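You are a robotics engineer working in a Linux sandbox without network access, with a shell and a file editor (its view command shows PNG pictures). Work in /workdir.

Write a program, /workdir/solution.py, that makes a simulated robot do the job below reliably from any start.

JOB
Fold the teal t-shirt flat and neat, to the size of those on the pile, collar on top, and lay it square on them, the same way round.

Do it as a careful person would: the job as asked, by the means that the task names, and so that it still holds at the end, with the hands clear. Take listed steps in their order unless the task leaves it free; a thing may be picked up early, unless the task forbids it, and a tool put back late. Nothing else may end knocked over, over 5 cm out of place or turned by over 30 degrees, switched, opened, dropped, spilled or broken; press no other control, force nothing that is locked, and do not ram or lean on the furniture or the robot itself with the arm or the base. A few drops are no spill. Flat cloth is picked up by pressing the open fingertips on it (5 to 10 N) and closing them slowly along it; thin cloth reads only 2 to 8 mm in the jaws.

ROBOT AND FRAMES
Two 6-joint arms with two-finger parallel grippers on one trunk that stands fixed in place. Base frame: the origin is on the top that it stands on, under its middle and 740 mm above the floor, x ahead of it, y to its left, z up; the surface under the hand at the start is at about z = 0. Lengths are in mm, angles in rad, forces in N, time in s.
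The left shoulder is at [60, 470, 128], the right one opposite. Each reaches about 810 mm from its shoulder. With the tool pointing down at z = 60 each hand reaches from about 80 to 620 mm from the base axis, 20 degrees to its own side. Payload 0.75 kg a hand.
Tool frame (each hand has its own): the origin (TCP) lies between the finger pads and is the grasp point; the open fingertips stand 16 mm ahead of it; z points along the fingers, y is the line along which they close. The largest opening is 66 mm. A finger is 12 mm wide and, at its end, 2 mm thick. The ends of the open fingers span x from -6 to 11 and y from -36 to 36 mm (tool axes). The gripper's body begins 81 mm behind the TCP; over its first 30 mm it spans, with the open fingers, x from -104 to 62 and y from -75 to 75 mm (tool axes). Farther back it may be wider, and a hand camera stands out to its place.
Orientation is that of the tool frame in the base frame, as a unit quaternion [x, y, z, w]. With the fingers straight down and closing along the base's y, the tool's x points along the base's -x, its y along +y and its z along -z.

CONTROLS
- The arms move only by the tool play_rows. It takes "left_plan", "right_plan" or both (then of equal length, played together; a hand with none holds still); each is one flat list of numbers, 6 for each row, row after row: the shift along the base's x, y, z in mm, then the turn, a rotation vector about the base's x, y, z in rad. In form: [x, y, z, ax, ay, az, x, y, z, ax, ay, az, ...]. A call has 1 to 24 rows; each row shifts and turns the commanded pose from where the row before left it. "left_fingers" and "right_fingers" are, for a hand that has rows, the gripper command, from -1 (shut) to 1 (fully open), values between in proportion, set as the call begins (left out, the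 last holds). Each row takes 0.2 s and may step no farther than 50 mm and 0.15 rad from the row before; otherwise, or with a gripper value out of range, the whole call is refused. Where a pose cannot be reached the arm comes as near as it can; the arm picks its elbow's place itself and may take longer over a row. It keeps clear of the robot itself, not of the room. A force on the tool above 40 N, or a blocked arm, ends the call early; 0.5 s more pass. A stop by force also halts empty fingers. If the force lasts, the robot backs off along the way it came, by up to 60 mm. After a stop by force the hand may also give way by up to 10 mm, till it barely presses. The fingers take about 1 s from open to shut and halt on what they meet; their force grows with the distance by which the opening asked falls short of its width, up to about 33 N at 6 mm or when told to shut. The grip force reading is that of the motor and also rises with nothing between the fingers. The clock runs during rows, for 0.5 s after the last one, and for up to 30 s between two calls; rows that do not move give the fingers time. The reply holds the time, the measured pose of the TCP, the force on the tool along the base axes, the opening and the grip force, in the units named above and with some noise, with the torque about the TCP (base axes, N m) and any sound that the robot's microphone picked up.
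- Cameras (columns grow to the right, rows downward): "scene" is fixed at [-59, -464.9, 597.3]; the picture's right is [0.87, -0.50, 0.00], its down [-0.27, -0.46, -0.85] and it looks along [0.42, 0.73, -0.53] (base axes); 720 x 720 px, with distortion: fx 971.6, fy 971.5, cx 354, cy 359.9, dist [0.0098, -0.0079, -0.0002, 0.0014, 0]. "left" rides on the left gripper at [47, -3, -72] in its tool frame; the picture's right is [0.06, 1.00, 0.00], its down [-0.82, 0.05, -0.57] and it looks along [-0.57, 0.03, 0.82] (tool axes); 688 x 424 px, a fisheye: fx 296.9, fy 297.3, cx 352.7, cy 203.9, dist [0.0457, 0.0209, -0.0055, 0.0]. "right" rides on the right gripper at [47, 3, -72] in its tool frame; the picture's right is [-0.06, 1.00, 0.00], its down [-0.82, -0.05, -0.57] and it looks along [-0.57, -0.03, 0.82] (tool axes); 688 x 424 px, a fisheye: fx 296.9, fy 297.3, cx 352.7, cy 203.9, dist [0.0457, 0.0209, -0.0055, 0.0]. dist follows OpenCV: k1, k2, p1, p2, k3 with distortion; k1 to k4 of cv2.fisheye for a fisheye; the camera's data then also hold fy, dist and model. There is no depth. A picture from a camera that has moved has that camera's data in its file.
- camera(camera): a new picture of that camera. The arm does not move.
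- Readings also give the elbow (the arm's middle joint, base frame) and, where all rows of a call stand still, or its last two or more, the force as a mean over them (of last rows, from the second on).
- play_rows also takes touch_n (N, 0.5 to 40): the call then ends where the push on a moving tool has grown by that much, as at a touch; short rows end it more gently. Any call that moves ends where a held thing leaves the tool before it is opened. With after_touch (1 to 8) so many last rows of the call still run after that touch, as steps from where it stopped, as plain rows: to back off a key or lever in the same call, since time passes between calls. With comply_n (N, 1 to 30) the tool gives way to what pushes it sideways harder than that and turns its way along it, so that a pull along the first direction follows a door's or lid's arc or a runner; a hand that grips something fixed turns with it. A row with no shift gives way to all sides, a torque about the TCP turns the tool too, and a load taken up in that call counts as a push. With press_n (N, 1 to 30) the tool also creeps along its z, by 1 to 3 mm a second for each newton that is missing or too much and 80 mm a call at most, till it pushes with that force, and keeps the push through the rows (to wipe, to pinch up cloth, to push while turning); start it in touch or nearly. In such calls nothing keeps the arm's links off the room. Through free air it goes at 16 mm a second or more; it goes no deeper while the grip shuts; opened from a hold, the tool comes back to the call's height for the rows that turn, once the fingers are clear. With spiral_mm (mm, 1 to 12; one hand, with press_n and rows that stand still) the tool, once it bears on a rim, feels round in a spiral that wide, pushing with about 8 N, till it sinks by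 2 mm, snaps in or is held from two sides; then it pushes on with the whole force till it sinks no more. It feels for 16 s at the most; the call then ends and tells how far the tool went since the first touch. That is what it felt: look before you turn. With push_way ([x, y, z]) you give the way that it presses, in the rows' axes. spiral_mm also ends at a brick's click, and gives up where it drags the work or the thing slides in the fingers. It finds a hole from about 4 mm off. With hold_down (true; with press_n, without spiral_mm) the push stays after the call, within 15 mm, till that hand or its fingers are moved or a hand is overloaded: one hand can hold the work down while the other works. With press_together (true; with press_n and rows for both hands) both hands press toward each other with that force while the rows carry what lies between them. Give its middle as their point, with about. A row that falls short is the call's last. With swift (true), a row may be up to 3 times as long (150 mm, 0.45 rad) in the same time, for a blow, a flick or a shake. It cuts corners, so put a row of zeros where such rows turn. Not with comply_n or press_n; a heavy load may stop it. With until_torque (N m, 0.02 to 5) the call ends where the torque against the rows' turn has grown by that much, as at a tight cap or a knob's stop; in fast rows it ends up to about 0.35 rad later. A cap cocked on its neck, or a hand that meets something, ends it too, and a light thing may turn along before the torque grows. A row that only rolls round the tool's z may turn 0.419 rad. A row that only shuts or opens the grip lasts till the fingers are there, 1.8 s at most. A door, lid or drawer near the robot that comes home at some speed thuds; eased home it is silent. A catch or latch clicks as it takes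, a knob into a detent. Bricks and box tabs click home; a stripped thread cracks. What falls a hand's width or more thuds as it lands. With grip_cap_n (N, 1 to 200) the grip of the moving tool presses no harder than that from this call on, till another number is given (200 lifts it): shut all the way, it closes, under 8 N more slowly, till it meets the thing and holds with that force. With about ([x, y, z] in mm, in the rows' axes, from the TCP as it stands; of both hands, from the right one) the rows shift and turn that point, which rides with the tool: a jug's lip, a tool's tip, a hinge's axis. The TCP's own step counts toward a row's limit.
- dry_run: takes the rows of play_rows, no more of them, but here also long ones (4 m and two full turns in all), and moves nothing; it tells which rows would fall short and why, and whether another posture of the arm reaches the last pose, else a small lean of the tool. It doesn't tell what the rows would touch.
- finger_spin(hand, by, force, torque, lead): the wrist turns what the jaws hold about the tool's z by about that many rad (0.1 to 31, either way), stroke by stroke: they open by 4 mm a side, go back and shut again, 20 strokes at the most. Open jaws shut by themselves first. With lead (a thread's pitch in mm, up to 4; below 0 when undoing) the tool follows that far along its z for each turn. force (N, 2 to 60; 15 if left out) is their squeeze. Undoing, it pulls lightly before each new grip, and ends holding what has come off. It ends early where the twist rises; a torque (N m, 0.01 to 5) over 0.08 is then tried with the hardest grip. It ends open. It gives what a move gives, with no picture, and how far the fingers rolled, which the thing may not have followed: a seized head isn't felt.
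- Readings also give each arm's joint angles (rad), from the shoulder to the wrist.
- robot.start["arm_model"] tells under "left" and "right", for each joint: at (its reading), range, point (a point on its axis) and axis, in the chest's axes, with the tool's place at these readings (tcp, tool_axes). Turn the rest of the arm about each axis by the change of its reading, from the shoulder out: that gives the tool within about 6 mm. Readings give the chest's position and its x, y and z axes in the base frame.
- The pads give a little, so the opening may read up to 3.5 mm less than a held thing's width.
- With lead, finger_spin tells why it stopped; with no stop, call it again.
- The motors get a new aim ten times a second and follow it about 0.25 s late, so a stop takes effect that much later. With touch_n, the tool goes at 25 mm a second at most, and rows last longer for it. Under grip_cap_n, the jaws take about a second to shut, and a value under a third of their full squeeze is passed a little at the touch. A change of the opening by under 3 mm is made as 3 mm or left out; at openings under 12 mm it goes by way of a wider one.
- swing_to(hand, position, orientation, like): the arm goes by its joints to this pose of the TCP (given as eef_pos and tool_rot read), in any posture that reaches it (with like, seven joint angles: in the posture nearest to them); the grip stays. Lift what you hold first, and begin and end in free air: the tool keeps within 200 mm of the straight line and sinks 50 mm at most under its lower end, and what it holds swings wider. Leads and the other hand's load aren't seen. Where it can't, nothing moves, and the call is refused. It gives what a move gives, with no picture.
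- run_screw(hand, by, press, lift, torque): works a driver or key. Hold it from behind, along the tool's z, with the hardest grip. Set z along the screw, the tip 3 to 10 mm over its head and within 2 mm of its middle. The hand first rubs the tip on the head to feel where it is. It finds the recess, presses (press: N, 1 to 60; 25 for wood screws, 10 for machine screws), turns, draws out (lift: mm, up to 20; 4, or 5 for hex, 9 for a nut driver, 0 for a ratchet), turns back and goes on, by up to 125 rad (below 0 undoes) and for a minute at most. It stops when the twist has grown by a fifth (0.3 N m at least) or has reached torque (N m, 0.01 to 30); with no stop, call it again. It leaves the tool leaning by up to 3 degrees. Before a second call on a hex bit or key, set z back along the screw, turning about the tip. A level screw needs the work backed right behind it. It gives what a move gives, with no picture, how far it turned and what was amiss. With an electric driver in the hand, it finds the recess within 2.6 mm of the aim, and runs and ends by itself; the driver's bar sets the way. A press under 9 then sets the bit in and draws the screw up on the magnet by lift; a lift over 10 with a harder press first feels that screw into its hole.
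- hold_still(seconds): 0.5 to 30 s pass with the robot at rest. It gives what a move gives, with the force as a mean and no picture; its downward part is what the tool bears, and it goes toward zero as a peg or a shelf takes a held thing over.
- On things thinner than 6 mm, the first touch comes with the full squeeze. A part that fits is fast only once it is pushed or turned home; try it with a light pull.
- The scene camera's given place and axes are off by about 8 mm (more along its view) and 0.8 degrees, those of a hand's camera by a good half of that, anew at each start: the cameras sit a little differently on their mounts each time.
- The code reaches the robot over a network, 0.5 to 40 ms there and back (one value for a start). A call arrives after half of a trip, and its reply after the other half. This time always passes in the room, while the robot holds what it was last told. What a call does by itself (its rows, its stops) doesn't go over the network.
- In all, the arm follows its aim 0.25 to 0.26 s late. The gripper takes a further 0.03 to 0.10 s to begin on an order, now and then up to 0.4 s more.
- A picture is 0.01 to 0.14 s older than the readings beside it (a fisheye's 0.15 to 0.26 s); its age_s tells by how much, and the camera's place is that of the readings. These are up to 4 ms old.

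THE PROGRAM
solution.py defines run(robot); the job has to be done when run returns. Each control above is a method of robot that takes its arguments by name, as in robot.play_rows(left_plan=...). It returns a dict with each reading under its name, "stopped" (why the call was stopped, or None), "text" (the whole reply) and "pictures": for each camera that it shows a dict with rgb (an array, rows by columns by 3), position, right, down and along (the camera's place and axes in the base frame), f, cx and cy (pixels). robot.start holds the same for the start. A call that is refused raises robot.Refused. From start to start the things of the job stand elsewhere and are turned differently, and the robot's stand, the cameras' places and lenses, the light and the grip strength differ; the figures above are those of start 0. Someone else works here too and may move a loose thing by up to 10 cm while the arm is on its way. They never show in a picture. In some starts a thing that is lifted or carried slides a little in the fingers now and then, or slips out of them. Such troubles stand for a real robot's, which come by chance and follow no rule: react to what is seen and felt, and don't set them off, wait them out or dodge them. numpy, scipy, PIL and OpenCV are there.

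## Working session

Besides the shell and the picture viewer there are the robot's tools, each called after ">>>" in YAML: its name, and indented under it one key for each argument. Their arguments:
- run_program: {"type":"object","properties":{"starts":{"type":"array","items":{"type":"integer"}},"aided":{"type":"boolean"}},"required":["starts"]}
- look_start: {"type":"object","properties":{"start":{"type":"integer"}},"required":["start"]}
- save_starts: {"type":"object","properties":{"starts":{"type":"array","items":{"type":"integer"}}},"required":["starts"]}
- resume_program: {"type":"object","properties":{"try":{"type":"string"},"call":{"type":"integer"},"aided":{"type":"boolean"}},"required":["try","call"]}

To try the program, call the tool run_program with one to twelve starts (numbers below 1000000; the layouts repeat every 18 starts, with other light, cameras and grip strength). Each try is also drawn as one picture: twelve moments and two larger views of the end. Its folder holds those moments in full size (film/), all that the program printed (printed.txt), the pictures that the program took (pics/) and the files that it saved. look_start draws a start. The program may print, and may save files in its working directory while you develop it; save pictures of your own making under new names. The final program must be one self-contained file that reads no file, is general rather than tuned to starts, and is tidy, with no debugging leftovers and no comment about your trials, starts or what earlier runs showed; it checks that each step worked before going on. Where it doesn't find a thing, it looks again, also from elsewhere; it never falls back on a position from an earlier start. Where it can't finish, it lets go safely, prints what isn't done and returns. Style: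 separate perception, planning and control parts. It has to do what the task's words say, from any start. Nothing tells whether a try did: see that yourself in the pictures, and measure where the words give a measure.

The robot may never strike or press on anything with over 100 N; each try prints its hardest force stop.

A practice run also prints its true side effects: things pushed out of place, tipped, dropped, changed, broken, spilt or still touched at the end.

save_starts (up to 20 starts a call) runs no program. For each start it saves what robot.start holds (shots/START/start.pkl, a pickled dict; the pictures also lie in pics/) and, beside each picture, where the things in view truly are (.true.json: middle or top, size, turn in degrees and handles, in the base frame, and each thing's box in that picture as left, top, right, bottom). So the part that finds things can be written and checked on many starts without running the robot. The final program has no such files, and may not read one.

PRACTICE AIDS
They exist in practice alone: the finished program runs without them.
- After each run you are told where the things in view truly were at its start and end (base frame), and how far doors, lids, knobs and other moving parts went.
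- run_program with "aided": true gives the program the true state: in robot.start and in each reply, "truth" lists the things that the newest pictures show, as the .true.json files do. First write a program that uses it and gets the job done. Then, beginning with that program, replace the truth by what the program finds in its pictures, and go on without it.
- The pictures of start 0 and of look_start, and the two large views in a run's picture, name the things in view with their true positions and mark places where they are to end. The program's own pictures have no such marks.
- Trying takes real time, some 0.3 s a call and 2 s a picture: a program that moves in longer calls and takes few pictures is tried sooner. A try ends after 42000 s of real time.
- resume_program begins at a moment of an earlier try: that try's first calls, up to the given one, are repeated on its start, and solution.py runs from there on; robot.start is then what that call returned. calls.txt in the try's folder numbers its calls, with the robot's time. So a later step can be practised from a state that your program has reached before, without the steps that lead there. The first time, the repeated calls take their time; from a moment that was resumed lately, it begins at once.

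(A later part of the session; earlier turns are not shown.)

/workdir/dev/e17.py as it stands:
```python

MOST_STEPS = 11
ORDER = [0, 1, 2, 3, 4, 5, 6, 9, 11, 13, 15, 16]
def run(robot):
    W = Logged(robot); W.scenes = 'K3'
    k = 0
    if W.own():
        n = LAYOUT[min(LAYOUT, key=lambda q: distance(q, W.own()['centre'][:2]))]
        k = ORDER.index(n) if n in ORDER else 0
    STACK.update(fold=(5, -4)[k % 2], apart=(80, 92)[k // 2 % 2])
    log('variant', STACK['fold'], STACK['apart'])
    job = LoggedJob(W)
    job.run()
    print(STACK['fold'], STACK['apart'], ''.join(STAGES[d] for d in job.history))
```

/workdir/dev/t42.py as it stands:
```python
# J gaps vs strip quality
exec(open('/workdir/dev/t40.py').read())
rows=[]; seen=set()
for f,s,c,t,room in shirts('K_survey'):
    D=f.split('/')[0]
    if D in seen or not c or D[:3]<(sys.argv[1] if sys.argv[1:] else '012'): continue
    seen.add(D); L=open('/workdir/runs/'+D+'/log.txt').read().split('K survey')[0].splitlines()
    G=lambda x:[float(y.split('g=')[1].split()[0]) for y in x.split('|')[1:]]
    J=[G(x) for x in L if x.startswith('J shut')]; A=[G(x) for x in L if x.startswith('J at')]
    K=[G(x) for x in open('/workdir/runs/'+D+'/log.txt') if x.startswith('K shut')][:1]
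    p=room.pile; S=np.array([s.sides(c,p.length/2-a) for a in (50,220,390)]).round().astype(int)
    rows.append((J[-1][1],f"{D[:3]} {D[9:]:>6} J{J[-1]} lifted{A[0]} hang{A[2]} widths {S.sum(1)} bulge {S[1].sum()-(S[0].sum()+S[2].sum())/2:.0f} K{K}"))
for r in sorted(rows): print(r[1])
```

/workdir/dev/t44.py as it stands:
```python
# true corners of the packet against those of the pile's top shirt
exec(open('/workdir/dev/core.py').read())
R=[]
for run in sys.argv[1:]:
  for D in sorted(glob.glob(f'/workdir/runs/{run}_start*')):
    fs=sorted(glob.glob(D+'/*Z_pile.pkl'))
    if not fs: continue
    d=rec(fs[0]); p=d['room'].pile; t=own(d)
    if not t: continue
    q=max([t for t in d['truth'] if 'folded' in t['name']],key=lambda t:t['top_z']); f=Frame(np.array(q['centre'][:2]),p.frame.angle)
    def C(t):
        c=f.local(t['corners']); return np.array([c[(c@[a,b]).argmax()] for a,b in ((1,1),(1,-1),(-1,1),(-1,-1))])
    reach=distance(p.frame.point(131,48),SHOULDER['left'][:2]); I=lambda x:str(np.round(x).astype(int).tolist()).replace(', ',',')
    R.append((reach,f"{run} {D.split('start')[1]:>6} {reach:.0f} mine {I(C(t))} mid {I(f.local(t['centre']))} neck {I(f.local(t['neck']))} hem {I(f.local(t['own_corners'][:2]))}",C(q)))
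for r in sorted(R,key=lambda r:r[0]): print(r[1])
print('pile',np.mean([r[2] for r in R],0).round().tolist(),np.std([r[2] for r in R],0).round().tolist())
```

```bash
cd /workdir/dev; python3 t49.py 017; python3 t44.py 017; python3 t42.py 017; python3 t43.py 017; python3 t27.py 017
```

```text
017 100253    89    80   161  -108    33  -108   -35     0    97   107    91    77   204 hem [2,-31] [24,-85] sl [5,58,-13,-71] [17,44,33,-25]
017 171346    85    83   163  -107    30  -104   -41    -2    95   115    90    76   210 hem [4,-18] [18,-91] sl [9,50,-12,-80] [27,49,32,-9]
017  19111    83    79   158  -101    34   -99   -39     9    87   104    79    81   191 hem [4,-14] [7,-33] sl [2,52,-17,-89] [6,50,-10,-84]
017 312885    82    80   161   -98    37   -95   -48     7    84   110    80    77   194 hem [8,-17] [31,-47] sl [2,39,-10,-89] [12,36,-7,-76]
017 355200    95    73   156  -108    45  -107   -34   -12    94   110    85    81   204 hem [25,1] [38,-32] sl [17,62,-13,-59] [50,42,28,-42]
017 410383    93    76   157   -94    33   -93   -34    -5    92    89    86    79   181 hem [12,-10] [21,-22] sl [8,52,-12,-67] [2,53,-13,-61]
017 419724    83    79   161  -106    36  -104   -42    -6    95    92    79    77   187 hem [9,-3] [45,-32] sl [-1,49,-19,-87] [23,58,33,-20]
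017 619670    83    77   162  -108    45  -107   -44   -10   103   102    81    77   205 hem [7,-20] [48,-47] sl [4,44,-17,-80] [41,30,35,-41]
017 733161    92    80   165   -95    39   -98   -45     7   100   106    90    83   206 hem [12,-2] [15,-63] sl [4,48,-18,-81] [16,44,9,-42]
017 877174    92    77   162   -95    49   -94   -39     8    97   101    83    84   198 hem [17,-3] [47,-58] sl [8,68,-20,-68] [3,58,-3,-54]
017 887649    87    79   168  -109    42  -106   -41     8    89    92    83    76   181 hem [23,-16] [43,-40] sl [1,51,-17,-82] [21,52,22,-51]
017 903461    92    82   159  -103    38  -103   -32   -10    97   105    86    88   202 hem [9,-9] [41,-66] sl [9,63,0,-66] [27,43,35,-51]
017   mean    88    79   161  -103    39  -101   -40    -1    94   103    84    80   197
           tripL tripR  hemW   pLa   pLb   pRa   pRb  land  maxL  maxR rearL rearR width
017 903461 558 mine [[89,97],[99,-87],[-105,79],[-105,-75]] mid [-9,1] neck [95,-7] hem [[93,42],[103,-66]]
017 355200 601 mine [[87,82],[86,-101],[-101,86],[-97,-77]] mid [-11,-1] neck [95,-5] hem [[80,36],[83,-35]]
017 619670 608 mine [[83,98],[76,-102],[-108,71],[-105,-73]] mid [-12,0] neck [95,-1] hem [[90,47],[82,-49]]
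017 410383 631 mine [[103,70],[92,-69],[-99,91],[-103,-69]] mid [-13,3] neck [94,3] hem [[98,23],[93,-21]]
017 419724 633 mine [[104,81],[90,-88],[-99,75],[-98,-72]] mid [-2,3] neck [109,5] hem [[110,42],[93,-36]]
017 171346 656 mine [[103,83],[82,-115],[-96,87],[-102,-68]] mid [-6,4] neck [105,10] hem [[78,16],[94,-93]]
017 100253 663 mine [[98,76],[73,-104],[-103,83],[-103,-71]] mid [-11,3] neck [99,2] hem [[84,22],[82,-86]]
017 312885 718 mine [[100,82],[78,-86],[-104,77],[-107,-69]] mid [-12,-2] neck [94,-3] hem [[107,32],[92,-47]]
017 887649 720 mine [[101,80],[102,-72],[-103,73],[-98,-78]] mid [-8,0] neck [104,2] hem [[96,45],[66,-39]]
017  19111 730 mine [[110,63],[95,-83],[-94,82],[-104,-72]] mid [-10,-4] neck [95,-9] hem [[98,6],[98,-34]]
017 877174 742 mine [[100,93],[96,-93],[-103,78],[-99,-73]] mid [-13,3] neck [91,1] hem [[100,49],[95,-56]]
017 733161 770 mine [[112,68],[89,-90],[-97,97],[-103,-73]] mid [-10,3] neck [91,4] hem [[100,20],[93,-58]]
pile [[91.0, 92.0], [88.0, -95.0], [-114.0, 70.0], [-116.0, -70.0]] [[1.0, 1.0], [1.0, 1.0], [1.0, 1.0], [1.0, 1.0]]
017 171346 J[4.6, 3.4] lifted[4.3, 3.4] hang[4.3, 3.4] widths [158 168 163] bulge 8 K[[7.0, 6.2]]
017 733161 J[4.8, 3.4] lifted[4.5, 3.4] hang[4.5, 3.4] widths [160 172 164] bulge 10 K[[6.7, 5.6]]
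017 887649 J[3.6, 3.9] lifted[3.6, 3.9] hang[3.6, 3.3] widths [160 166 168] bulge 2 K[[6.3, 6.3]]
017 619670 J[5.5, 4.3] lifted[3.1, 4.3] hang[3.1, 4.3] widths [151 160 162] bulge 4 K[[8.2, 7.0]]
017 355200 J[4.5, 4.5] lifted[4.2, 4.2] hang[4.2, 4.2] widths [161 168 157] bulge 9 K[[6.7, 6.7]]
017  19111 J[4.2, 4.6] lifted[4.1, 4.2] hang[4.1, 4.2] widths [156 162 159] bulge 4 K[[7.0, 7.0]]
017 903461 J[3.9, 4.9] lifted[3.9, 4.3] hang[3.8, 4.3] widths [167 174 159] bulge 11 K[[6.9, 6.9]]
017 312885 J[4.0, 5.0] lifted[4.0, 4.2] hang[3.8, 4.2] widths [155 162 161] bulge 4 K[[6.5, 6.5]]
017 100253 J[4.8, 5.5] lifted[3.0, 3.2] hang[3.0, 3.0] widths [162 169 161] bulge 8 K[[7.1, 6.4]]
017 419724 J[4.8, 6.1] lifted[4.2, 5.1] hang[3.8, 5.1] widths [148 162 161] bulge 8 K[[6.4, 6.1]]
017 877174 J[4.5, 6.6] lifted[3.0, 3.8] hang[3.0, 3.7] widths [158 169 163] bulge 8 K[[6.2, 6.1]]
017 410383 J[4.7, 8.1] lifted[4.4, 3.9] hang[4.4, 3.9] widths [158 169 157] bulge 12 K[[8.1, 8.3]]
017 100253   663    -9    -1    -9    -4     9    -0    -1     0     0     1     4     4     3    -2    94
017 171346   656    16    -2    -2    -1     2    -3    -5    -2     1     0     5    11    14     0   101
017  19111   730   -13     1   -12    -5     4    -2    -3     9    -0    -4    -2    -8   -17   -10    88
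017 312885   718   -18    -5   -11    -3     3    -3    -6     7     2    -2     1    -4   -10   -13    90
017 355200   601     6    -8     0    -2    23    -1     6   -12    -0     0    -8    -2     9    -4    94
017 410383   631     5    -8     1    -3    18    -1    -0    -5     1     0     1     2     7   -14    85
017 419724   633    22    -4     0    -2     4    -2    -3    -6     0     0     3     8    14    -1    96
017 619670   608    21    -2     0    -0     6    -0     0   -10    -1     0    -1     0    10    -6    95
017 733161   770   -23    -3   -17    -6    12     2    -3     7    -0     0     2    -1    -8   -13    82
017 877174   742    -9    -4   -13    -0    15    -1     5     8     0     0    -7    -1    -8   -11    85
017 887649   720   -21    -8    -7    -3     8    -4     1     8     1     0    -0     0    -8     0    98
017 903461   558    37     2    -1    -3    10     0     3   -10    -1    -5    -4    -7     3    -6    98
           reach angle    dz tiltL tiltR  asym pinch pinch  land   end   rot   off  neck   n-l print neckA
corr n-l   -0.78  0.76 -0.14  0.84  0.49  0.11  0.07  0.07 -0.86 -0.22  0.39  0.21  0.67  1.00  0.53  0.54
19111 L13 h[22 32 41] sd 6.8 print [-11  -3] -4 err 18 thick 36 neck [88, -8] hem [[91, 7], [91, -33]] sl [[6, 50], [-10, -84]]
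100253 L11 h[21 38 48] sd 8.5 print [-3  5] 1 err 15 thick 46 neck [94, 4] hem [[79, 24], [77, -85]] sl [[17, 44], [33, -25]]
171346 L4 h[20 32 41] sd 7.2 print [-1  6] 0 err 22 thick 34 neck [101, 11] hem [[75, 18], [90, -91]] sl [[27, 49], [32, -9]]
312885 L9 h[20 32 41] sd 8.2 print [-14   0] -2 err 17 thick 49 neck [90, -4] hem [[104, 31], [88, -47]] sl [[12, 36], [-7, -76]]
355200 L6 h[20 29 35] sd 4.8 print [-5 -8] 0 err 17 thick 31 neck [94, -2] hem [[79, 38], [82, -32]] sl [[50, 42], [28, -42]]
410383 L1 h[23 37 43] sd 6.3 print [-16   0] 0 err 16 thick 43 neck [85, 2] hem [[89, 21], [84, -22]] sl [[2, 53], [-13, -61]]
419724 L0 h[17 29 40] sd 6.8 print [-2  4] 1 err 6 thick 36 neck [96, 8] hem [[97, 45], [80, -32]] sl [[23, 58], [33, -20]]
619670 L2 h[20 32 43] sd 6.3 print [-5 -1] 0 err 12 thick 37 neck [95, 0] hem [[90, 48], [82, -47]] sl [[41, 30], [35, -41]]
733161 L3 h[22 32 38] sd 5.1 print [-16   1] 0 err 16 thick 46 neck [82, -1] hem [[92, 15], [85, -63]] sl [[16, 44], [9, -42]]
877174 L16 h[23 32 44] sd 7.1 print [-14  -8] 0 err 14 thick 41 neck [85, -1] hem [[94, 47], [89, -58]] sl [[3, 58], [-3, -54]]
887649 L15 h[20 32 41] sd 6.2 print [ 0 -1] 0 err 10 thick 34 neck [98, 0] hem [[90, 43], [60, -40]] sl [[21, 52], [22, -51]]
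903461 L5 h[24 32 41] sd 4.7 print [-7 -4] -4 err 14 thick 45 neck [98, -7] hem [[95, 41], [105, -66]] sl [[27, 43], [35, -51]]
```

View /workdir/tmp/m.jpg

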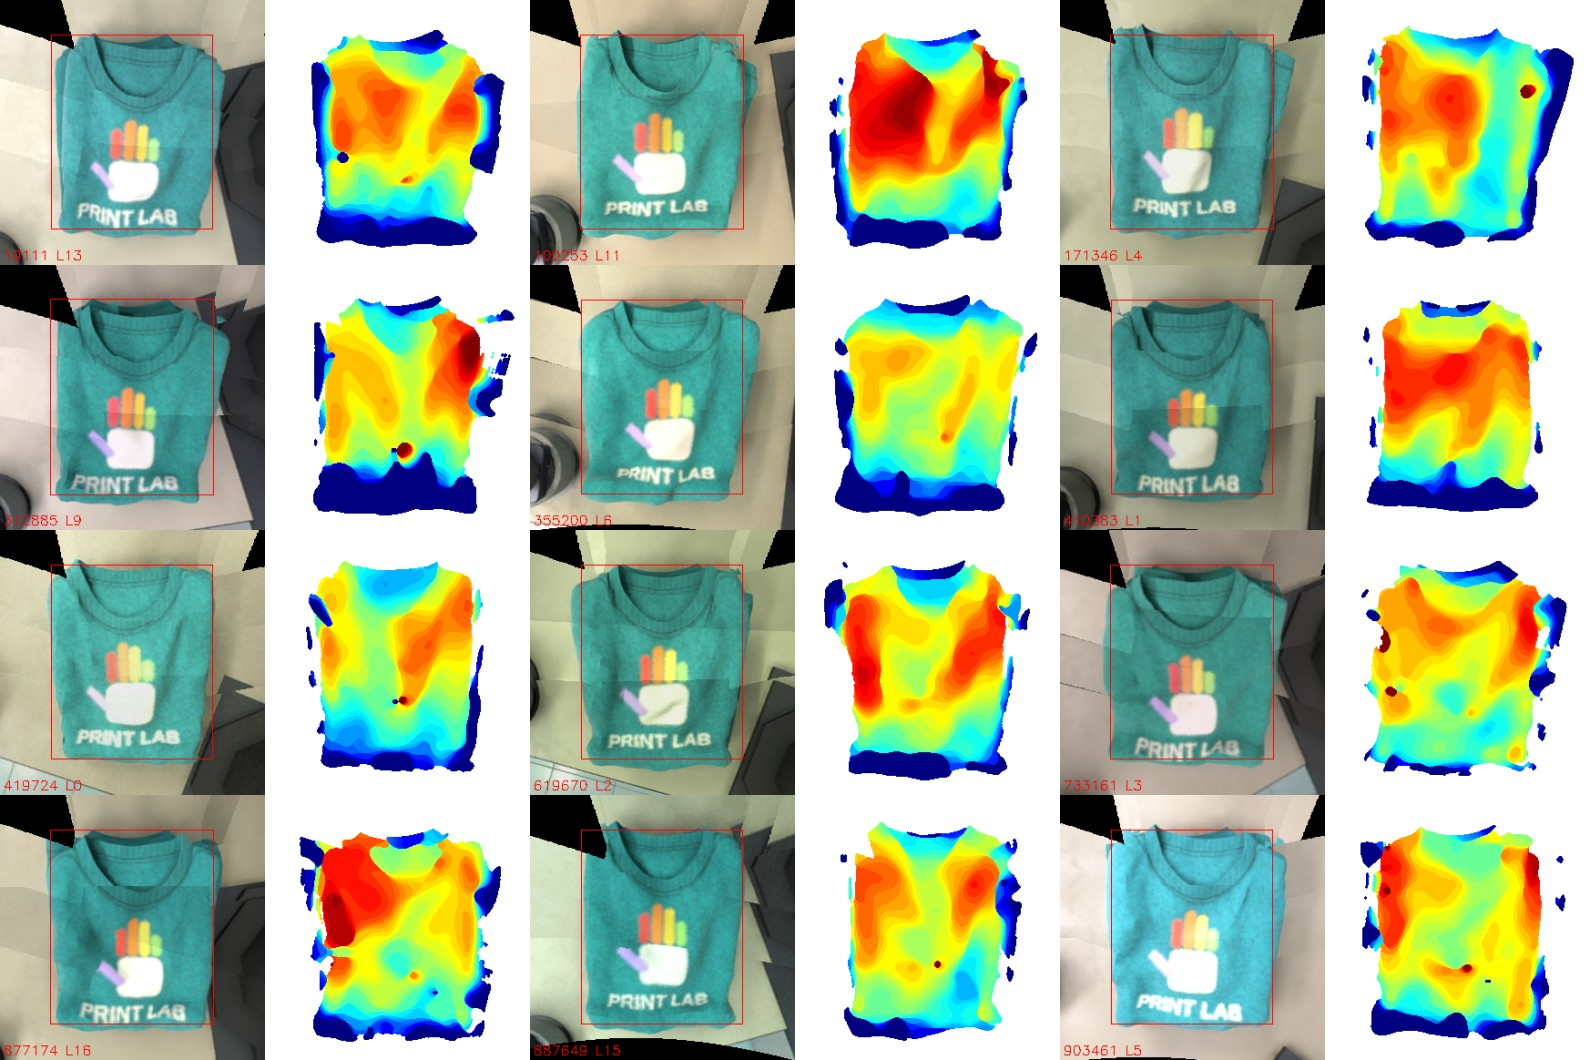

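```bash
cd /workdir/dev/src; cat 00_head.py 05_arm.py 10_cameras.py
```

```text
"""Fold the crumpled t-shirt like those on the pile and lay it on them.

Lengths are in mm, angles in degrees, all in the base frame unless said otherwise.
"""
import itertools
import math
from contextlib import suppress
from dataclasses import dataclass, field, replace

import cv2
import numpy as np
from scipy import ndimage
from scipy.optimize import least_squares
from scipy.spatial.transform import Rotation as Rot

HANDS = ('left', 'right')
TIP = 16.0  # the fingertips stand this far ahead of the TCP
UP = np.array([0.0, 0.0, 1.0])
BODY_LENGTH, HALF_BODY, HALF_SPAN, SHIRT_AREA = 425.0, 157.0, 240.0, 148000.0  # of the shirt lying open
FOLDED_HEIGHT = 22.0


class Trouble(Exception):
    """A step did not work out; the job goes on from a new look."""


def unit(v):
    return np.asarray(v, float) / (np.linalg.norm(v, axis=-1, keepdims=True) + 1e-9)


def dot(a, b):
    return (a * b).sum(-1)


def heading(v):
    return math.degrees(math.atan2(v[1], v[0]))


def towards(angle):
    return np.array([math.cos(math.radians(angle)), math.sin(math.radians(angle))])


def left_of(v):
    return np.array([-v[1], v[0]])


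def wrap(angle):
    return (angle + 180) % 360 - 180


def distance(a, b):
    return float(np.linalg.norm(np.subtract(a, b)))


@dataclass
class Frame:
    """A place and a direction on the table: a ahead along it, b to its left."""
    origin: np.ndarray
    angle: float

    @classmethod
    def across(cls, left, right):
        return cls((left + right) / 2, wrap(heading(left - right) - 90))

    @property
    def ahead(self):
        return towards(self.angle)

    @property
    def left(self):
        return left_of(self.ahead)

    def point(self, a, b=0.0):
        return self.origin + np.multiply.outer(a, self.ahead) + np.multiply.outer(b, self.left)

    def local(self, points):
        return (np.asarray(points)[..., :2] - self.origin) @ np.c_[self.ahead, self.left]


@dataclass
class Pile:
    """The top shirt of the pile; its frame lies in its middle and points to the collar."""
    frame: Frame
    length: float
    width: float
    top: float
    look: np.ndarray = None


@dataclass
class Room:
    """What is known of the surroundings; the wall's frame lies at its foot and points into it."""
    table: float = 0.0
    wall: Frame = field(default_factory=lambda: Frame(np.array([530.0, 0.0]), 0.0))
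    pile: Pile = None



# ---------------------------------------------------------------- the arms' geometry

SHOULDER = {'left': np.array([60.0, 470.0, 128.0]), 'right': np.array([60.0, -470.0, 128.0])}
UPPER_ARM, FOREARM, WRIST = 305.9, 300.0, 199.8
SOFTNESS = np.radians([0.35, 0.23]) / 1000  # of shoulder and elbow, in rad per N mm
FRICTION = np.array([1700.0, 850.0])  # N mm
HAND_WEIGHT = 7.0  # N


def arm_links(hand, tcp, fingers):
    """Elbow, wrist and the elbow's axis, for TCP places and directions of the fingers."""
    wrist = tcp - WRIST * fingers
    reach = wrist - SHOULDER[hand]
    span = np.clip(np.linalg.norm(reach, axis=-1, keepdims=True), 50, UPPER_ARM + FOREARM - 0.01)
    along = (UPPER_ARM ** 2 - FOREARM ** 2 + span ** 2) / (2 * span)
    hinge = unit(np.cross(UP, reach))
    elbow = SHOULDER[hand] + along * unit(reach) + np.sqrt(UPPER_ARM ** 2 - along ** 2) * np.cross(unit(reach), hinge)
    return elbow, wrist, hinge


def turn_joints(hand, tcp, tool, angles):
    """Where the tool gets to when the six joints turn on by these angles."""
    fingers = tool.apply(UP)
    elbow, wrist, hinge = arm_links(hand, tcp, fingers)
    forearm = unit(wrist - elbow)
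    joints = [(SHOULDER[hand], UP), (SHOULDER[hand], hinge), (elbow, hinge),
              (wrist, forearm), (wrist, unit(np.cross(forearm, fingers))), (wrist, fingers)]
    for (point, axis), angle in zip(joints[::-1], angles[::-1]):
        turn = Rot.from_rotvec(axis * angle, degrees=True)
        tcp, tool = point + turn.apply(tcp - point), turn * tool
    return tcp, tool


def trailing(hand, tcp, fingers, force):
    """How far the tool will lie off its command along a track; force is the reading where the track begins."""
    elbow, wrist, hinge = arm_links(hand, tcp, fingers)
    joints = np.stack([np.broadcast_to(SHOULDER[hand], elbow.shape), elbow], 1)
    wrist_levers, tcp_levers = (np.cross(hinge[:, None], p[:, None] - joints) for p in (wrist, tcp))
    upper, fore = unit(elbow - SHOULDER[hand]), unit(wrist - elbow)
    angles = np.c_[np.arctan2(dot(upper, np.cross(hinge, UP)), upper[:, 2]), np.arccos(dot(upper, fore))]
    torques = [wrist_levers[0] @ force]
    for turn in np.diff(angles, axis=0):
        torques.append(np.clip(torques[-1] - turn / SOFTNESS, -FRICTION, FRICTION))
    return np.einsum('nj,nji->ni', SOFTNESS * (torques - HAND_WEIGHT * wrist_levers[..., 2]), tcp_levers)

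# ---------------------------------------------------------------- perception: cameras

FINGER_CORNERS = np.array([[6.0, -33.5, TIP], [6.0, 33.5, TIP]])  # of the open fingers, in tool axes
LENS_RADIUS = 330.0  # px
CLOTH = 0.17  # the shirt's teal lies about 0.4 above the table's


@dataclass
class View:
    """A hand camera's picture, with the camera's pose and the tool's."""
    hand: str
    rgb: np.ndarray
    position: np.ndarray
    axes: np.ndarray
    lens: dict
    tcp: np.ndarray
    tool: Rot
    clear: np.ndarray = None

    @classmethod
    def of(cls, hand, picture, tcp, tool):
        lens = {k: picture[k] for k in ('f', 'fy', 'cx', 'cy', 'dist')}
        axes = np.array([picture[k] for k in ('right', 'down', 'along')])
        return cls(hand, picture['rgb'], np.array(picture['position']), axes, lens, tcp, tool)

    def pixels(self, points):
        x, y, z = np.moveaxis((points - self.position) @ self.axes.T, -1, 0)
        out = np.hypot(x, y) + 1e-9
        angle = np.minimum(np.arctan2(out, z), 1.4)
        scale = angle * np.polyval(np.r_[self.lens['dist'][::-1], 1], angle ** 2) / out
        return np.stack([self.lens['f'] * x * scale + self.lens['cx'], self.lens['fy'] * y * scale + self.lens['cy']], -1)

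    def sample(self, image, points):
        uv = self.pixels(points).astype(np.float32)
        return cv2.remap(image, uv[..., 0], uv[..., 1], cv2.INTER_LINEAR)


@dataclass
class Mount:
    """What is learnt about a hand's camera and the arm that carries it."""
    clear: np.ndarray  # the pixels that the fingers leave free
    tint: float  # the table's tealness
    shift: np.ndarray  # of the camera, in tool axes
    turn: np.ndarray = field(default_factory=lambda: np.zeros(3))  # of the camera, in tool axes
    offsets: np.ndarray = field(default_factory=lambda: np.zeros(6))  # of the joints from their readings

    def corrected(self, view):
        tcp, tool = turn_joints(view.hand, view.tcp, view.tool, self.offsets)
        to_tool = view.tool.inv()
        return replace(view, position=tcp + tool.apply(to_tool.apply(view.position - view.tcp) + self.shift),
                       axes=(tool * Rot.from_rotvec(self.turn, degrees=True) * to_tool).apply(view.axes),
                       tcp=tcp, tool=tool, clear=self.clear)


def tealness(rgb):
    red, green = rgb[..., 0].astype(np.float32), rgb[..., 1].astype(np.float32)
    return (green - red) / (green + red + 15)


def find_mount(views):
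    """Measures the mount by the fingertips: they are what stays dark in all views of one camera."""
    first = views[0]
    greens = [cv2.GaussianBlur(v.rgb[..., 1].astype(np.float32), (0, 0), 0.7) for v in views]
    light = np.max([g / np.median(g[20:260, 270:440]) for g in greens], 0)
    corners = first.tcp + first.tool.apply(FINGER_CORNERS)
    row, col = np.indices(light.shape)
    clear = (np.hypot(col - first.lens['cx'], row - first.lens['cy']) < LENS_RADIUS).astype(np.uint8)
    seen = []
    for (u, v), outward in zip(first.pixels(corners), (-1, 1)):
        near = np.hypot(col - u - 10 * outward, row - v - 10) < 48
        level = np.mean(np.percentile(light[near], [12, 60]))
        labels, _ = ndimage.label(ndimage.binary_opening(near & (light < level), iterations=1))
        finger = labels == 1 + np.argmax(np.bincount(labels.ravel())[1:])
        reach = np.where(finger, -row - 0.7 * outward * col, -np.inf)
        corner = np.array(np.unravel_index(reach.argmax(), reach.shape)[::-1], float)
        seen.append(corner)
        outline = np.array([[-5, -6], [-10, 28], [38, 300], [400, 300], [400, 48], [145, 46]]) * [outward, 1] + corner
        cv2.fillPoly(clear, [outline.astype(np.int32)], 0)

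    def misses(shift):
        return np.r_[(first.pixels(corners - first.tool.apply(shift)) - seen).ravel(), shift / 4]

    table = np.concatenate([tealness(v.rgb)[20:260, 270:440].ravel() for v in views])
    return Mount(clear, float(np.median(table[table < 0.12])), least_squares(misses, np.zeros(3)).x)


def landmarks(view, height=30.0):
    """Small features of a view, as their rough places and their descriptors."""
    chart = Chart.around(Frame(np.array([250.0, 0.0]), 0.0), 720, 1000, 1.0)
    points = chart.points(height)
    grey = view.sample(cv2.cvtColor(view.rgb, cv2.COLOR_RGB2GRAY), points)
    usable = cv2.erode(view.sample(view.clear, points), np.ones((9, 9)))
    sift = cv2.SIFT_create(contrastThreshold=0.008)
    spots = list({(round(k.pt[0]), round(k.pt[1])): k for k in sift.detect(grey, usable)}.values())
    for spot in spots:
        spot.angle = 0
    spots, descriptors = sift.compute(grey, spots)
    places = chart.place(np.array([k.pt[::-1] for k in spots]).reshape(-1, 2))
    return np.c_[places, np.full(len(places), height)], descriptors


def match_landmarks(views):
    """Pairs of rays (in their cameras' axes) that show the same feature, with the numbers of their views."""
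    found = [landmarks(v) for v in views]
    rays = [unit(places - v.position) @ v.axes.T for v, (places, _) in zip(views, found)]
    pairs = []
    for (i, (places_i, looks_i)), (j, (places_j, looks_j)) in itertools.combinations(enumerate(found), 2):
        if distance(views[i].position, views[j].position) < 50 or min(len(places_i), len(places_j)) < 2:
            continue
        for best, second in cv2.BFMatcher().knnMatch(looks_i, looks_j, k=2):
            if best.distance < 0.7 * second.distance and distance(places_i[best.queryIdx], places_j[best.trainIdx]) < 110:
                pairs.append((i, j, rays[i][best.queryIdx], rays[j][best.trainIdx]))
    if len(pairs) < 40:
        raise Trouble('the views have too little in common')
    return [np.array(column) for column in zip(*pairs)]


def cross_rays(views, pairs):
    """By how many pixels each pair of rays misses, and where they come closest."""
    first, second, rays_a, rays_b = pairs
    eyes, axes = np.array([v.position for v in views]), np.array([v.axes for v in views])
    a, b = np.einsum('ni,nij->nj', rays_a, axes[first]), np.einsum('ni,nij->nj', rays_b, axes[second])
    base = eyes[second] - eyes[first]
    miss = 150 * (dot(unit(np.cross(a, base)), b) - dot(unit(np.cross(b, base)), a))
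    cos = dot(a, b)
    depth = (dot(base, a) - cos * dot(base, b)) / (1 - cos ** 2 + 1e-9)
    return miss, eyes[first] + a * depth[:, None]


def adjust_mounts(views, mounts):
    """The mounts with which the views agree best, and the places of the features in them."""
    pairs = match_landmarks([mounts[v.hand].corrected(v) for v in views])
    likely = np.array([0.5, 0.5, 0.5, 1.0, 0.5, 0.5, 2.5, 2.5, 2.5])

    def adjusted(x):
        return {h: replace(mounts[h], turn=e[:3], offsets=e[3:]) for h, e in zip(HANDS, x.reshape(2, -1) * likely)}

    def crossed(x):
        trial = adjusted(x)
        return cross_rays([trial[v.hand].corrected(v) for v in views], pairs)

    def residuals(x, scale):
        miss = crossed(x)[0]
        return np.r_[np.sign(miss) * np.sqrt(np.log1p((miss / scale) ** 2)), x]

    x = np.zeros(2 * len(likely))
    for scale in (10, 4, 2, 1):
        x = least_squares(residuals, x, args=(scale,), max_nfev=8).x
    miss, places = crossed(x)
    return adjusted(x), places[abs(miss) < 1]
```

```bash
cd /workdir/dev/src; cat 20_maps.py
```

```text
# ---------------------------------------------------------------- perception: the table from above

LOOK_CELL = 2.0  # of the picture that is kept of the pile's print
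WHOLE_PRINT = 0.7  # the least match of a print that lies open


@dataclass
class Chart:
    """A grid over the table; its rows run back from the frame's origin, its columns to the right."""
    frame: Frame
    shape: tuple
    cell: float

    @classmethod
    def around(cls, frame, length, width, cell):
        shape = int(length / cell) | 1, int(width / cell) | 1
        return cls(Frame(frame.point(shape[0] // 2 * cell, shape[1] // 2 * cell), frame.angle), shape, cell)

    def place(self, index):
        return self.frame.point(-self.cell * index[..., 0], -self.cell * index[..., 1])

    def points(self, height=None):
        flat = self.place(np.moveaxis(np.indices(self.shape), 0, -1))
        return flat if height is None else np.dstack([flat, np.full(self.shape, height)])

    def sample(self, image, points):
        index = (-self.frame.local(points) / self.cell).astype(np.float32)
        values = ndimage.map_coordinates(image.astype(np.float32), np.moveaxis(index, -1, 0).reshape(2, -1), order=1)
        return values.reshape(index.shape[:-1])

    def disc(self, radius):
        size = int(2 * radius / self.cell) | 1
        return cv2.getStructuringElement(cv2.MORPH_ELLIPSE, (size, size))


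TABLE_CHART = Chart.around(Frame(np.array([310.0, 40.0]), 0.0), 760, 1000, 2.0)


@dataclass
class Map:
    """A chart filled from pictures: their colours, how teal they are, and where anything was seen."""
    chart: Chart
    rgb: np.ndarray
    teal: np.ndarray
    known: np.ndarray

    @property
    def plain(self):
        """Cloth without print."""
        return self.known & (cv2.GaussianBlur(self.teal, (0, 0), 0.7) > CLOTH)

    @property
    def cloth(self):
        """Cloth, with the print on it."""
        return ndimage.binary_fill_holes(cv2.morphologyEx(self.plain.astype(np.uint8), cv2.MORPH_OPEN, self.chart.disc(1.5)))

    @property
    def ink(self):
        return self.cloth & self.known & (self.teal < CLOTH)


def hide_pile(view, room):
    """The view's clear pixels without those that the pile covers."""
    pile, clear = room.pile, view.clear.copy()
    a, b = pile.length / 2 + 14, pile.width / 2 + 14
    steps = np.linspace(-1, 1, 7)
    rim = np.concatenate([pile.frame.point(a * steps, s * b) for s in (-1, 1)] +
                         [pile.frame.point(s * a, b * steps) for s in (-1, 1)])
    box = np.concatenate([np.c_[rim, np.full(len(rim), z)] for z in (room.table, pile.top)])
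    box = box[unit(box - view.position) @ view.axes[2] > 0.25]
    if len(box) > 2:
        cv2.fillConvexPoly(clear, cv2.convexHull(view.pixels(box).astype(np.int32)), 0)
    return clear


def draw_map(views, mounts, chart, height, room=None):
    """Each cell is taken from the view that sees it most steeply; with room, the pile and the wall are left out."""
    points = chart.points(height)
    rgb, teal, best = np.zeros(chart.shape + (3,), np.uint8), np.zeros(chart.shape, np.float32), np.zeros(chart.shape)
    for view in views:
        clear = hide_pile(view, room) if room else view.clear
        steep = unit(view.position - points)[..., 2] * (view.sample(clear * 255, points) > 250)
        take = steep > best
        best[take] = steep[take]
        rgb[take] = view.sample(view.rgb, points)[take]
        teal[take] = tealness(rgb[take]) - mounts[view.hand].tint
    known = best > 0.3
    if room:
        known &= room.wall.local(points)[..., 0] < 5
    return Map(chart, rgb, teal * known, known)


def blob(mask, seed=None):
    """The connected part of mask that is largest, or that holds most of seed."""
    labels, count = ndimage.label(mask)
    sizes = np.bincount(labels[mask if seed is None else mask & seed], minlength=count + 1)
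    if not sizes.any():
        raise Trouble('no cloth in view')
    return labels == sizes.argmax()


def find_wall(table_map):
    """The foot of the partition: the straight line beyond which the table's colour turns darker and bluer."""
    rgb = cv2.GaussianBlur(table_map.rgb.astype(np.float32), (0, 0), 1) + 10
    blue = np.log(rgb[..., 2]) - 2 * np.log(rgb[..., 0])
    usable = cv2.erode((table_map.known & (table_map.teal < 0.25)).astype(np.uint8), table_map.chart.disc(6))
    ahead, along = np.meshgrid(np.arange(460.0, 720, 2), np.arange(-400.0, 450, 5), indexing='ij')
    best = (0.0, None)
    for angle in np.arange(-20, 20.1, 0.5):
        points = Frame(np.zeros(2), angle).point(ahead, along)
        value, valid = table_map.chart.sample(blue, points), table_map.chart.sample(usable, points) > 0.99
        step = (np.clip(value[5:] - value[:-5], -0.4, 0.4) * (valid[5:] & valid[:-5])).sum(1)
        if step.max() > best[0]:
            best = step.max(), Frame(towards(angle) * (ahead[step.argmax(), 0] + 5), angle)
    return best[1] if best[0] > 4 else None


def spread_of(mask, chart, frame):
    """Back, front, right and left edge of mask in frame; a side is where most of its length lies."""
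    a, b = frame.local(chart.place(np.argwhere(mask))).T
    back, front = np.percentile(a, [0.3, 99.7])
    middle = (a > back + 0.2 * (front - back)) & (a < front - 0.2 * (front - back))
    right, left = np.percentile(b[middle], [1, 99]) + np.array([-0.01, 0.01]) * np.ptp(b[middle])
    return back, front, right, left


def mirror_axis(mask, chart, angles):
    """The frame about whose axis mask is most nearly symmetric, and the part of it that is."""
    points = chart.place(np.argwhere(mask))[::3]

    def mirrored(angle):
        frame = Frame(points.mean(0), angle)
        a, b = frame.local(points).T
        return frame, chart.sample(mask, frame.point(a, -b)).mean()

    return max(map(mirrored, angles), key=lambda m: m[1])


def find_print_spot(table_map):
    """Where most ink lies together, and how much of it, in square mm."""
    cell = table_map.chart.cell
    ink = cv2.boxFilter(table_map.ink.astype(np.float32), -1, (int(130 / cell),) * 2, normalize=False)
    ink = cv2.GaussianBlur(ink, (0, 0), 15 / cell)
    return table_map.chart.place(np.array(np.unravel_index(ink.argmax(), ink.shape))), ink.max() * cell ** 2


def find_folded(top_map, top):
    """The folded shirt whose print shows whole; the print lies off its middle, away from the collar."""
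    chart = top_map.chart
    spot, amount = find_print_spot(top_map)
    if amount < 1800:
        raise Trouble('no folded shirt in view')
    ink = top_map.ink & (np.linalg.norm(chart.points() - spot, axis=-1) < 95)
    cloth = top_map.cloth.astype(np.uint8)
    core = blob(cv2.morphologyEx(cloth, cv2.MORPH_OPEN, chart.disc(45)) > 0, ink)
    shirt = blob((cv2.dilate(core.astype(np.uint8), chart.disc(26)) & cloth) > 0, ink)
    rough = heading(chart.place(np.argwhere(shirt)).mean(0) - chart.place(np.argwhere(ink)).mean(0))
    frame, _ = mirror_axis(shirt, chart, rough + np.arange(-20, 20.1, 0.5))
    back, front, right, left = spread_of(shirt, chart, frame)
    if front - back > 0.7 * BODY_LENGTH:
        raise Trouble('the print in view is not on a folded shirt')
    frame = Frame(frame.point((back + front) / 2, (right + left) / 2), frame.angle)
    look = chart.sample(ink, Chart.around(frame, front - back, left - right, LOOK_CELL).points())
    return Pile(frame, front - back, left - right, top, look)


def find_pile(views, mounts, features):
    """The pile, roughly; its height is that of the features on its print."""
    spot = find_print_spot(draw_map(views, mounts, TABLE_CHART, 50))[0]
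    heights = features[np.linalg.norm(features[:, :2] - spot, axis=1) < 70, 2]
    if len(heights) < 5:
        raise Trouble('the height of the pile does not show')
    top = float(np.median(heights))
    return find_folded(draw_map(views, mounts, Chart.around(Frame(spot, 0), 400, 400, 1.5), top), top)


def find_chest(table_map, pile):
    """Where the face of the pile's top shirt lies on this shirt, by their prints; None if its print is not open."""
    spot, amount = find_print_spot(table_map)
    if amount < 500:
        return None
    ink = cv2.GaussianBlur(table_map.ink.astype(np.float32), (0, 0), 2 / table_map.chart.cell)
    model = cv2.GaussianBlur(pile.look, (0, 0), 2 / LOOK_CELL)

    def match(angle):
        chart = Chart.around(Frame(spot, angle), pile.length + 200, pile.width + 140, LOOK_CELL)
        scores = cv2.matchTemplate(table_map.chart.sample(ink, chart.points()), model, cv2.TM_CCORR)
        index = np.array(np.unravel_index(scores.argmax(), scores.shape)) + np.array(model.shape) // 2
        return scores.max() / (model ** 2).sum(), Frame(chart.place(index), wrap(angle))

    rough = max(map(match, np.arange(0, 360, 6.0)), key=lambda m: m[0])[1].angle
    score, frame = max(map(match, rough + np.arange(-5, 5.1, 1)), key=lambda m: m[0])
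    return frame if score > WHOLE_PRINT else None


@dataclass
class Shirt:
    """The loose shirt as it lies."""
    map: Map
    mask: np.ndarray

    @classmethod
    def on(cls, table_map):
        mask = blob(table_map.cloth)
        if mask.sum() * table_map.chart.cell ** 2 < 8000:
            raise Trouble('the shirt is not in view')
        return cls(table_map, mask)

    @property
    def points(self):
        return self.map.chart.place(np.argwhere(self.mask))

    @property
    def area(self):
        return self.mask.sum() * self.map.chart.cell ** 2

    def extreme(self, direction, near=None, radius=np.inf):
        points = self.points
        if near is not None:
            points = points[np.linalg.norm(points - near, axis=1) < radius]
        if not len(points):
            raise Trouble('no cloth where a corner should be')
        reach = points @ direction
        return points[reach > reach.max() - 2].mean(0)

    def edge(self, near, outward, radius):
        """Where the line through near leaves the cloth in the direction outward."""
        line = near + np.arange(-radius, radius, 0.5)[:, None] * outward
        inside = np.flatnonzero(self.map.chart.sample(self.mask, line) > 0.5)
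        if not len(inside) or inside[-1] == len(line) - 1:
            raise Trouble('no edge where one should be')
        return line[inside[-1]]

    def lobe(self, corner, radius=30.0):
        points = self.points
        return points[np.linalg.norm(points - corner, axis=1) < radius].mean(0)

    def sides(self, frame, ahead):
        """How far it reaches to the left and to the right of frame's axis, so far ahead."""
        a, b = frame.local(self.points).T
        across = b[abs(a - ahead) < 8]
        return np.array([across.max(initial=0), -across.min(initial=0)])

    def rear_corners(self, frame):
        return [self.extreme(unit(side * frame.left - frame.ahead)) for side in (1, -1)]


def find_sleeve_ends(shirt):
    """In a heap the sleeves trail to either side of the chest, which the print marks; else its farthest ends serve."""
    chart, points = shirt.map.chart, shirt.points
    ink = cv2.morphologyEx(shirt.mask.astype(np.uint8), cv2.MORPH_CLOSE, chart.disc(5)) & (shirt.map.teal < CLOTH) > 0
    if ink.sum() * chart.cell ** 2 > 60 and shirt.area < 0.35 * SHIRT_AREA:
        trail = heading(points.mean(0) - np.median(chart.place(np.argwhere(ink)), 0))
        angles = trail - 65, trail + 65
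    else:
        longest = max(range(0, 180, 5), key=lambda angle: np.ptp(points @ towards(angle)))
        angles = longest, longest + 180
    return [shirt.lobe(shirt.extreme(towards(angle))) for angle in angles]


def find_hem_corners(shirt, chest):
    """The left and the right corner of the hem, if the body lies open; its wider end has the sleeves."""
    frame = chest
    if not chest:
        frame, symmetry = mirror_axis(shirt.mask, shirt.map.chart, np.arange(0, 180, 2.0))
        if symmetry < 0.85 or shirt.area < 0.5 * SHIRT_AREA:
            return None
        if sum(frame.local(shirt.extreme(side * frame.left))[0] for side in (1, -1)) < 0:
            frame = Frame(frame.origin, frame.angle - 180)
    corners = shirt.rear_corners(frame)
    return corners if 1.3 * HALF_BODY < distance(*corners) < 2.25 * HALF_BODY else None


def lies_face_down(shirt):
    return shirt.area > 0.8 * SHIRT_AREA and find_print_spot(shirt.map)[1] < 500


def lies_full_length(shirt, chest):
    a, b = chest.local(shirt.points).T
    lanes = [a[abs(b - lane) < 6] for lane in (-45, 0, 45)]
    return all(len(lane) and np.ptp(lane) > BODY_LENGTH - 30 for lane in lanes)


def strip_error(shirt, chest, pile):
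    """How far a side lies anywhere outside those of the pile's shirts, or for long inside them, or how they bulge."""
    stations = pile.length / 2 - np.arange(50, BODY_LENGTH - 20, 16)
    beyond = np.array([shirt.sides(chest, ahead) for ahead in stations]) - pile.width / 2
    bulge = (beyond[len(beyond) // 2] - (beyond[0] + beyond[-1]) / 2).sum()
    return max(beyond.max(), np.percentile(-beyond, 70, axis=0).max(), 1.5 * bulge)


def stacking_error(top_map, chest, pile):
    """How far the shirt on the pile is off its corners, or any cloth beyond its edges."""
    half = np.array([pile.length, pile.width]) / 2
    corners = (half * [[1, 1], [1, -1], [-1, 1], [-1, -1]]).T
    off = abs(pile.frame.local(chest.point(*corners)) - corners.T).max()
    return max(off, (abs(pile.frame.local(Shirt.on(top_map).points)) - half).max())


def find_shift(before, now):
    """How far the cloth in the close map now lies from where the map before has it, and the part that still differs."""
    margin = 45
    chart = now.chart
    wide = Chart(Frame(chart.frame.point(margin, margin), chart.frame.angle),
                 tuple(n + 2 * int(margin / chart.cell) for n in chart.shape), chart.cell)
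    was_known = before.chart.sample(before.known, wide.points())
    was = before.chart.sample(before.plain, wide.points()) * was_known
    cloth, bare = now.plain.astype(np.float32), (now.known & ~now.plain).astype(np.float32)
    differ = cv2.matchTemplate(was, bare, cv2.TM_CCORR) + cv2.matchTemplate(was_known - was, cloth, cv2.TM_CCORR)
    differ /= np.maximum(cv2.matchTemplate(was_known, cloth + bare, cv2.TM_CCORR), 1)
    shifts = np.moveaxis(np.indices(differ.shape), 0, -1) * chart.cell - margin
    index = np.unravel_index((differ + 2e-5 * (shifts ** 2).sum(-1)).argmin(), differ.shape)
    return Frame(np.zeros(2), chart.frame.angle).point(*shifts[index]), float(differ[index])
```

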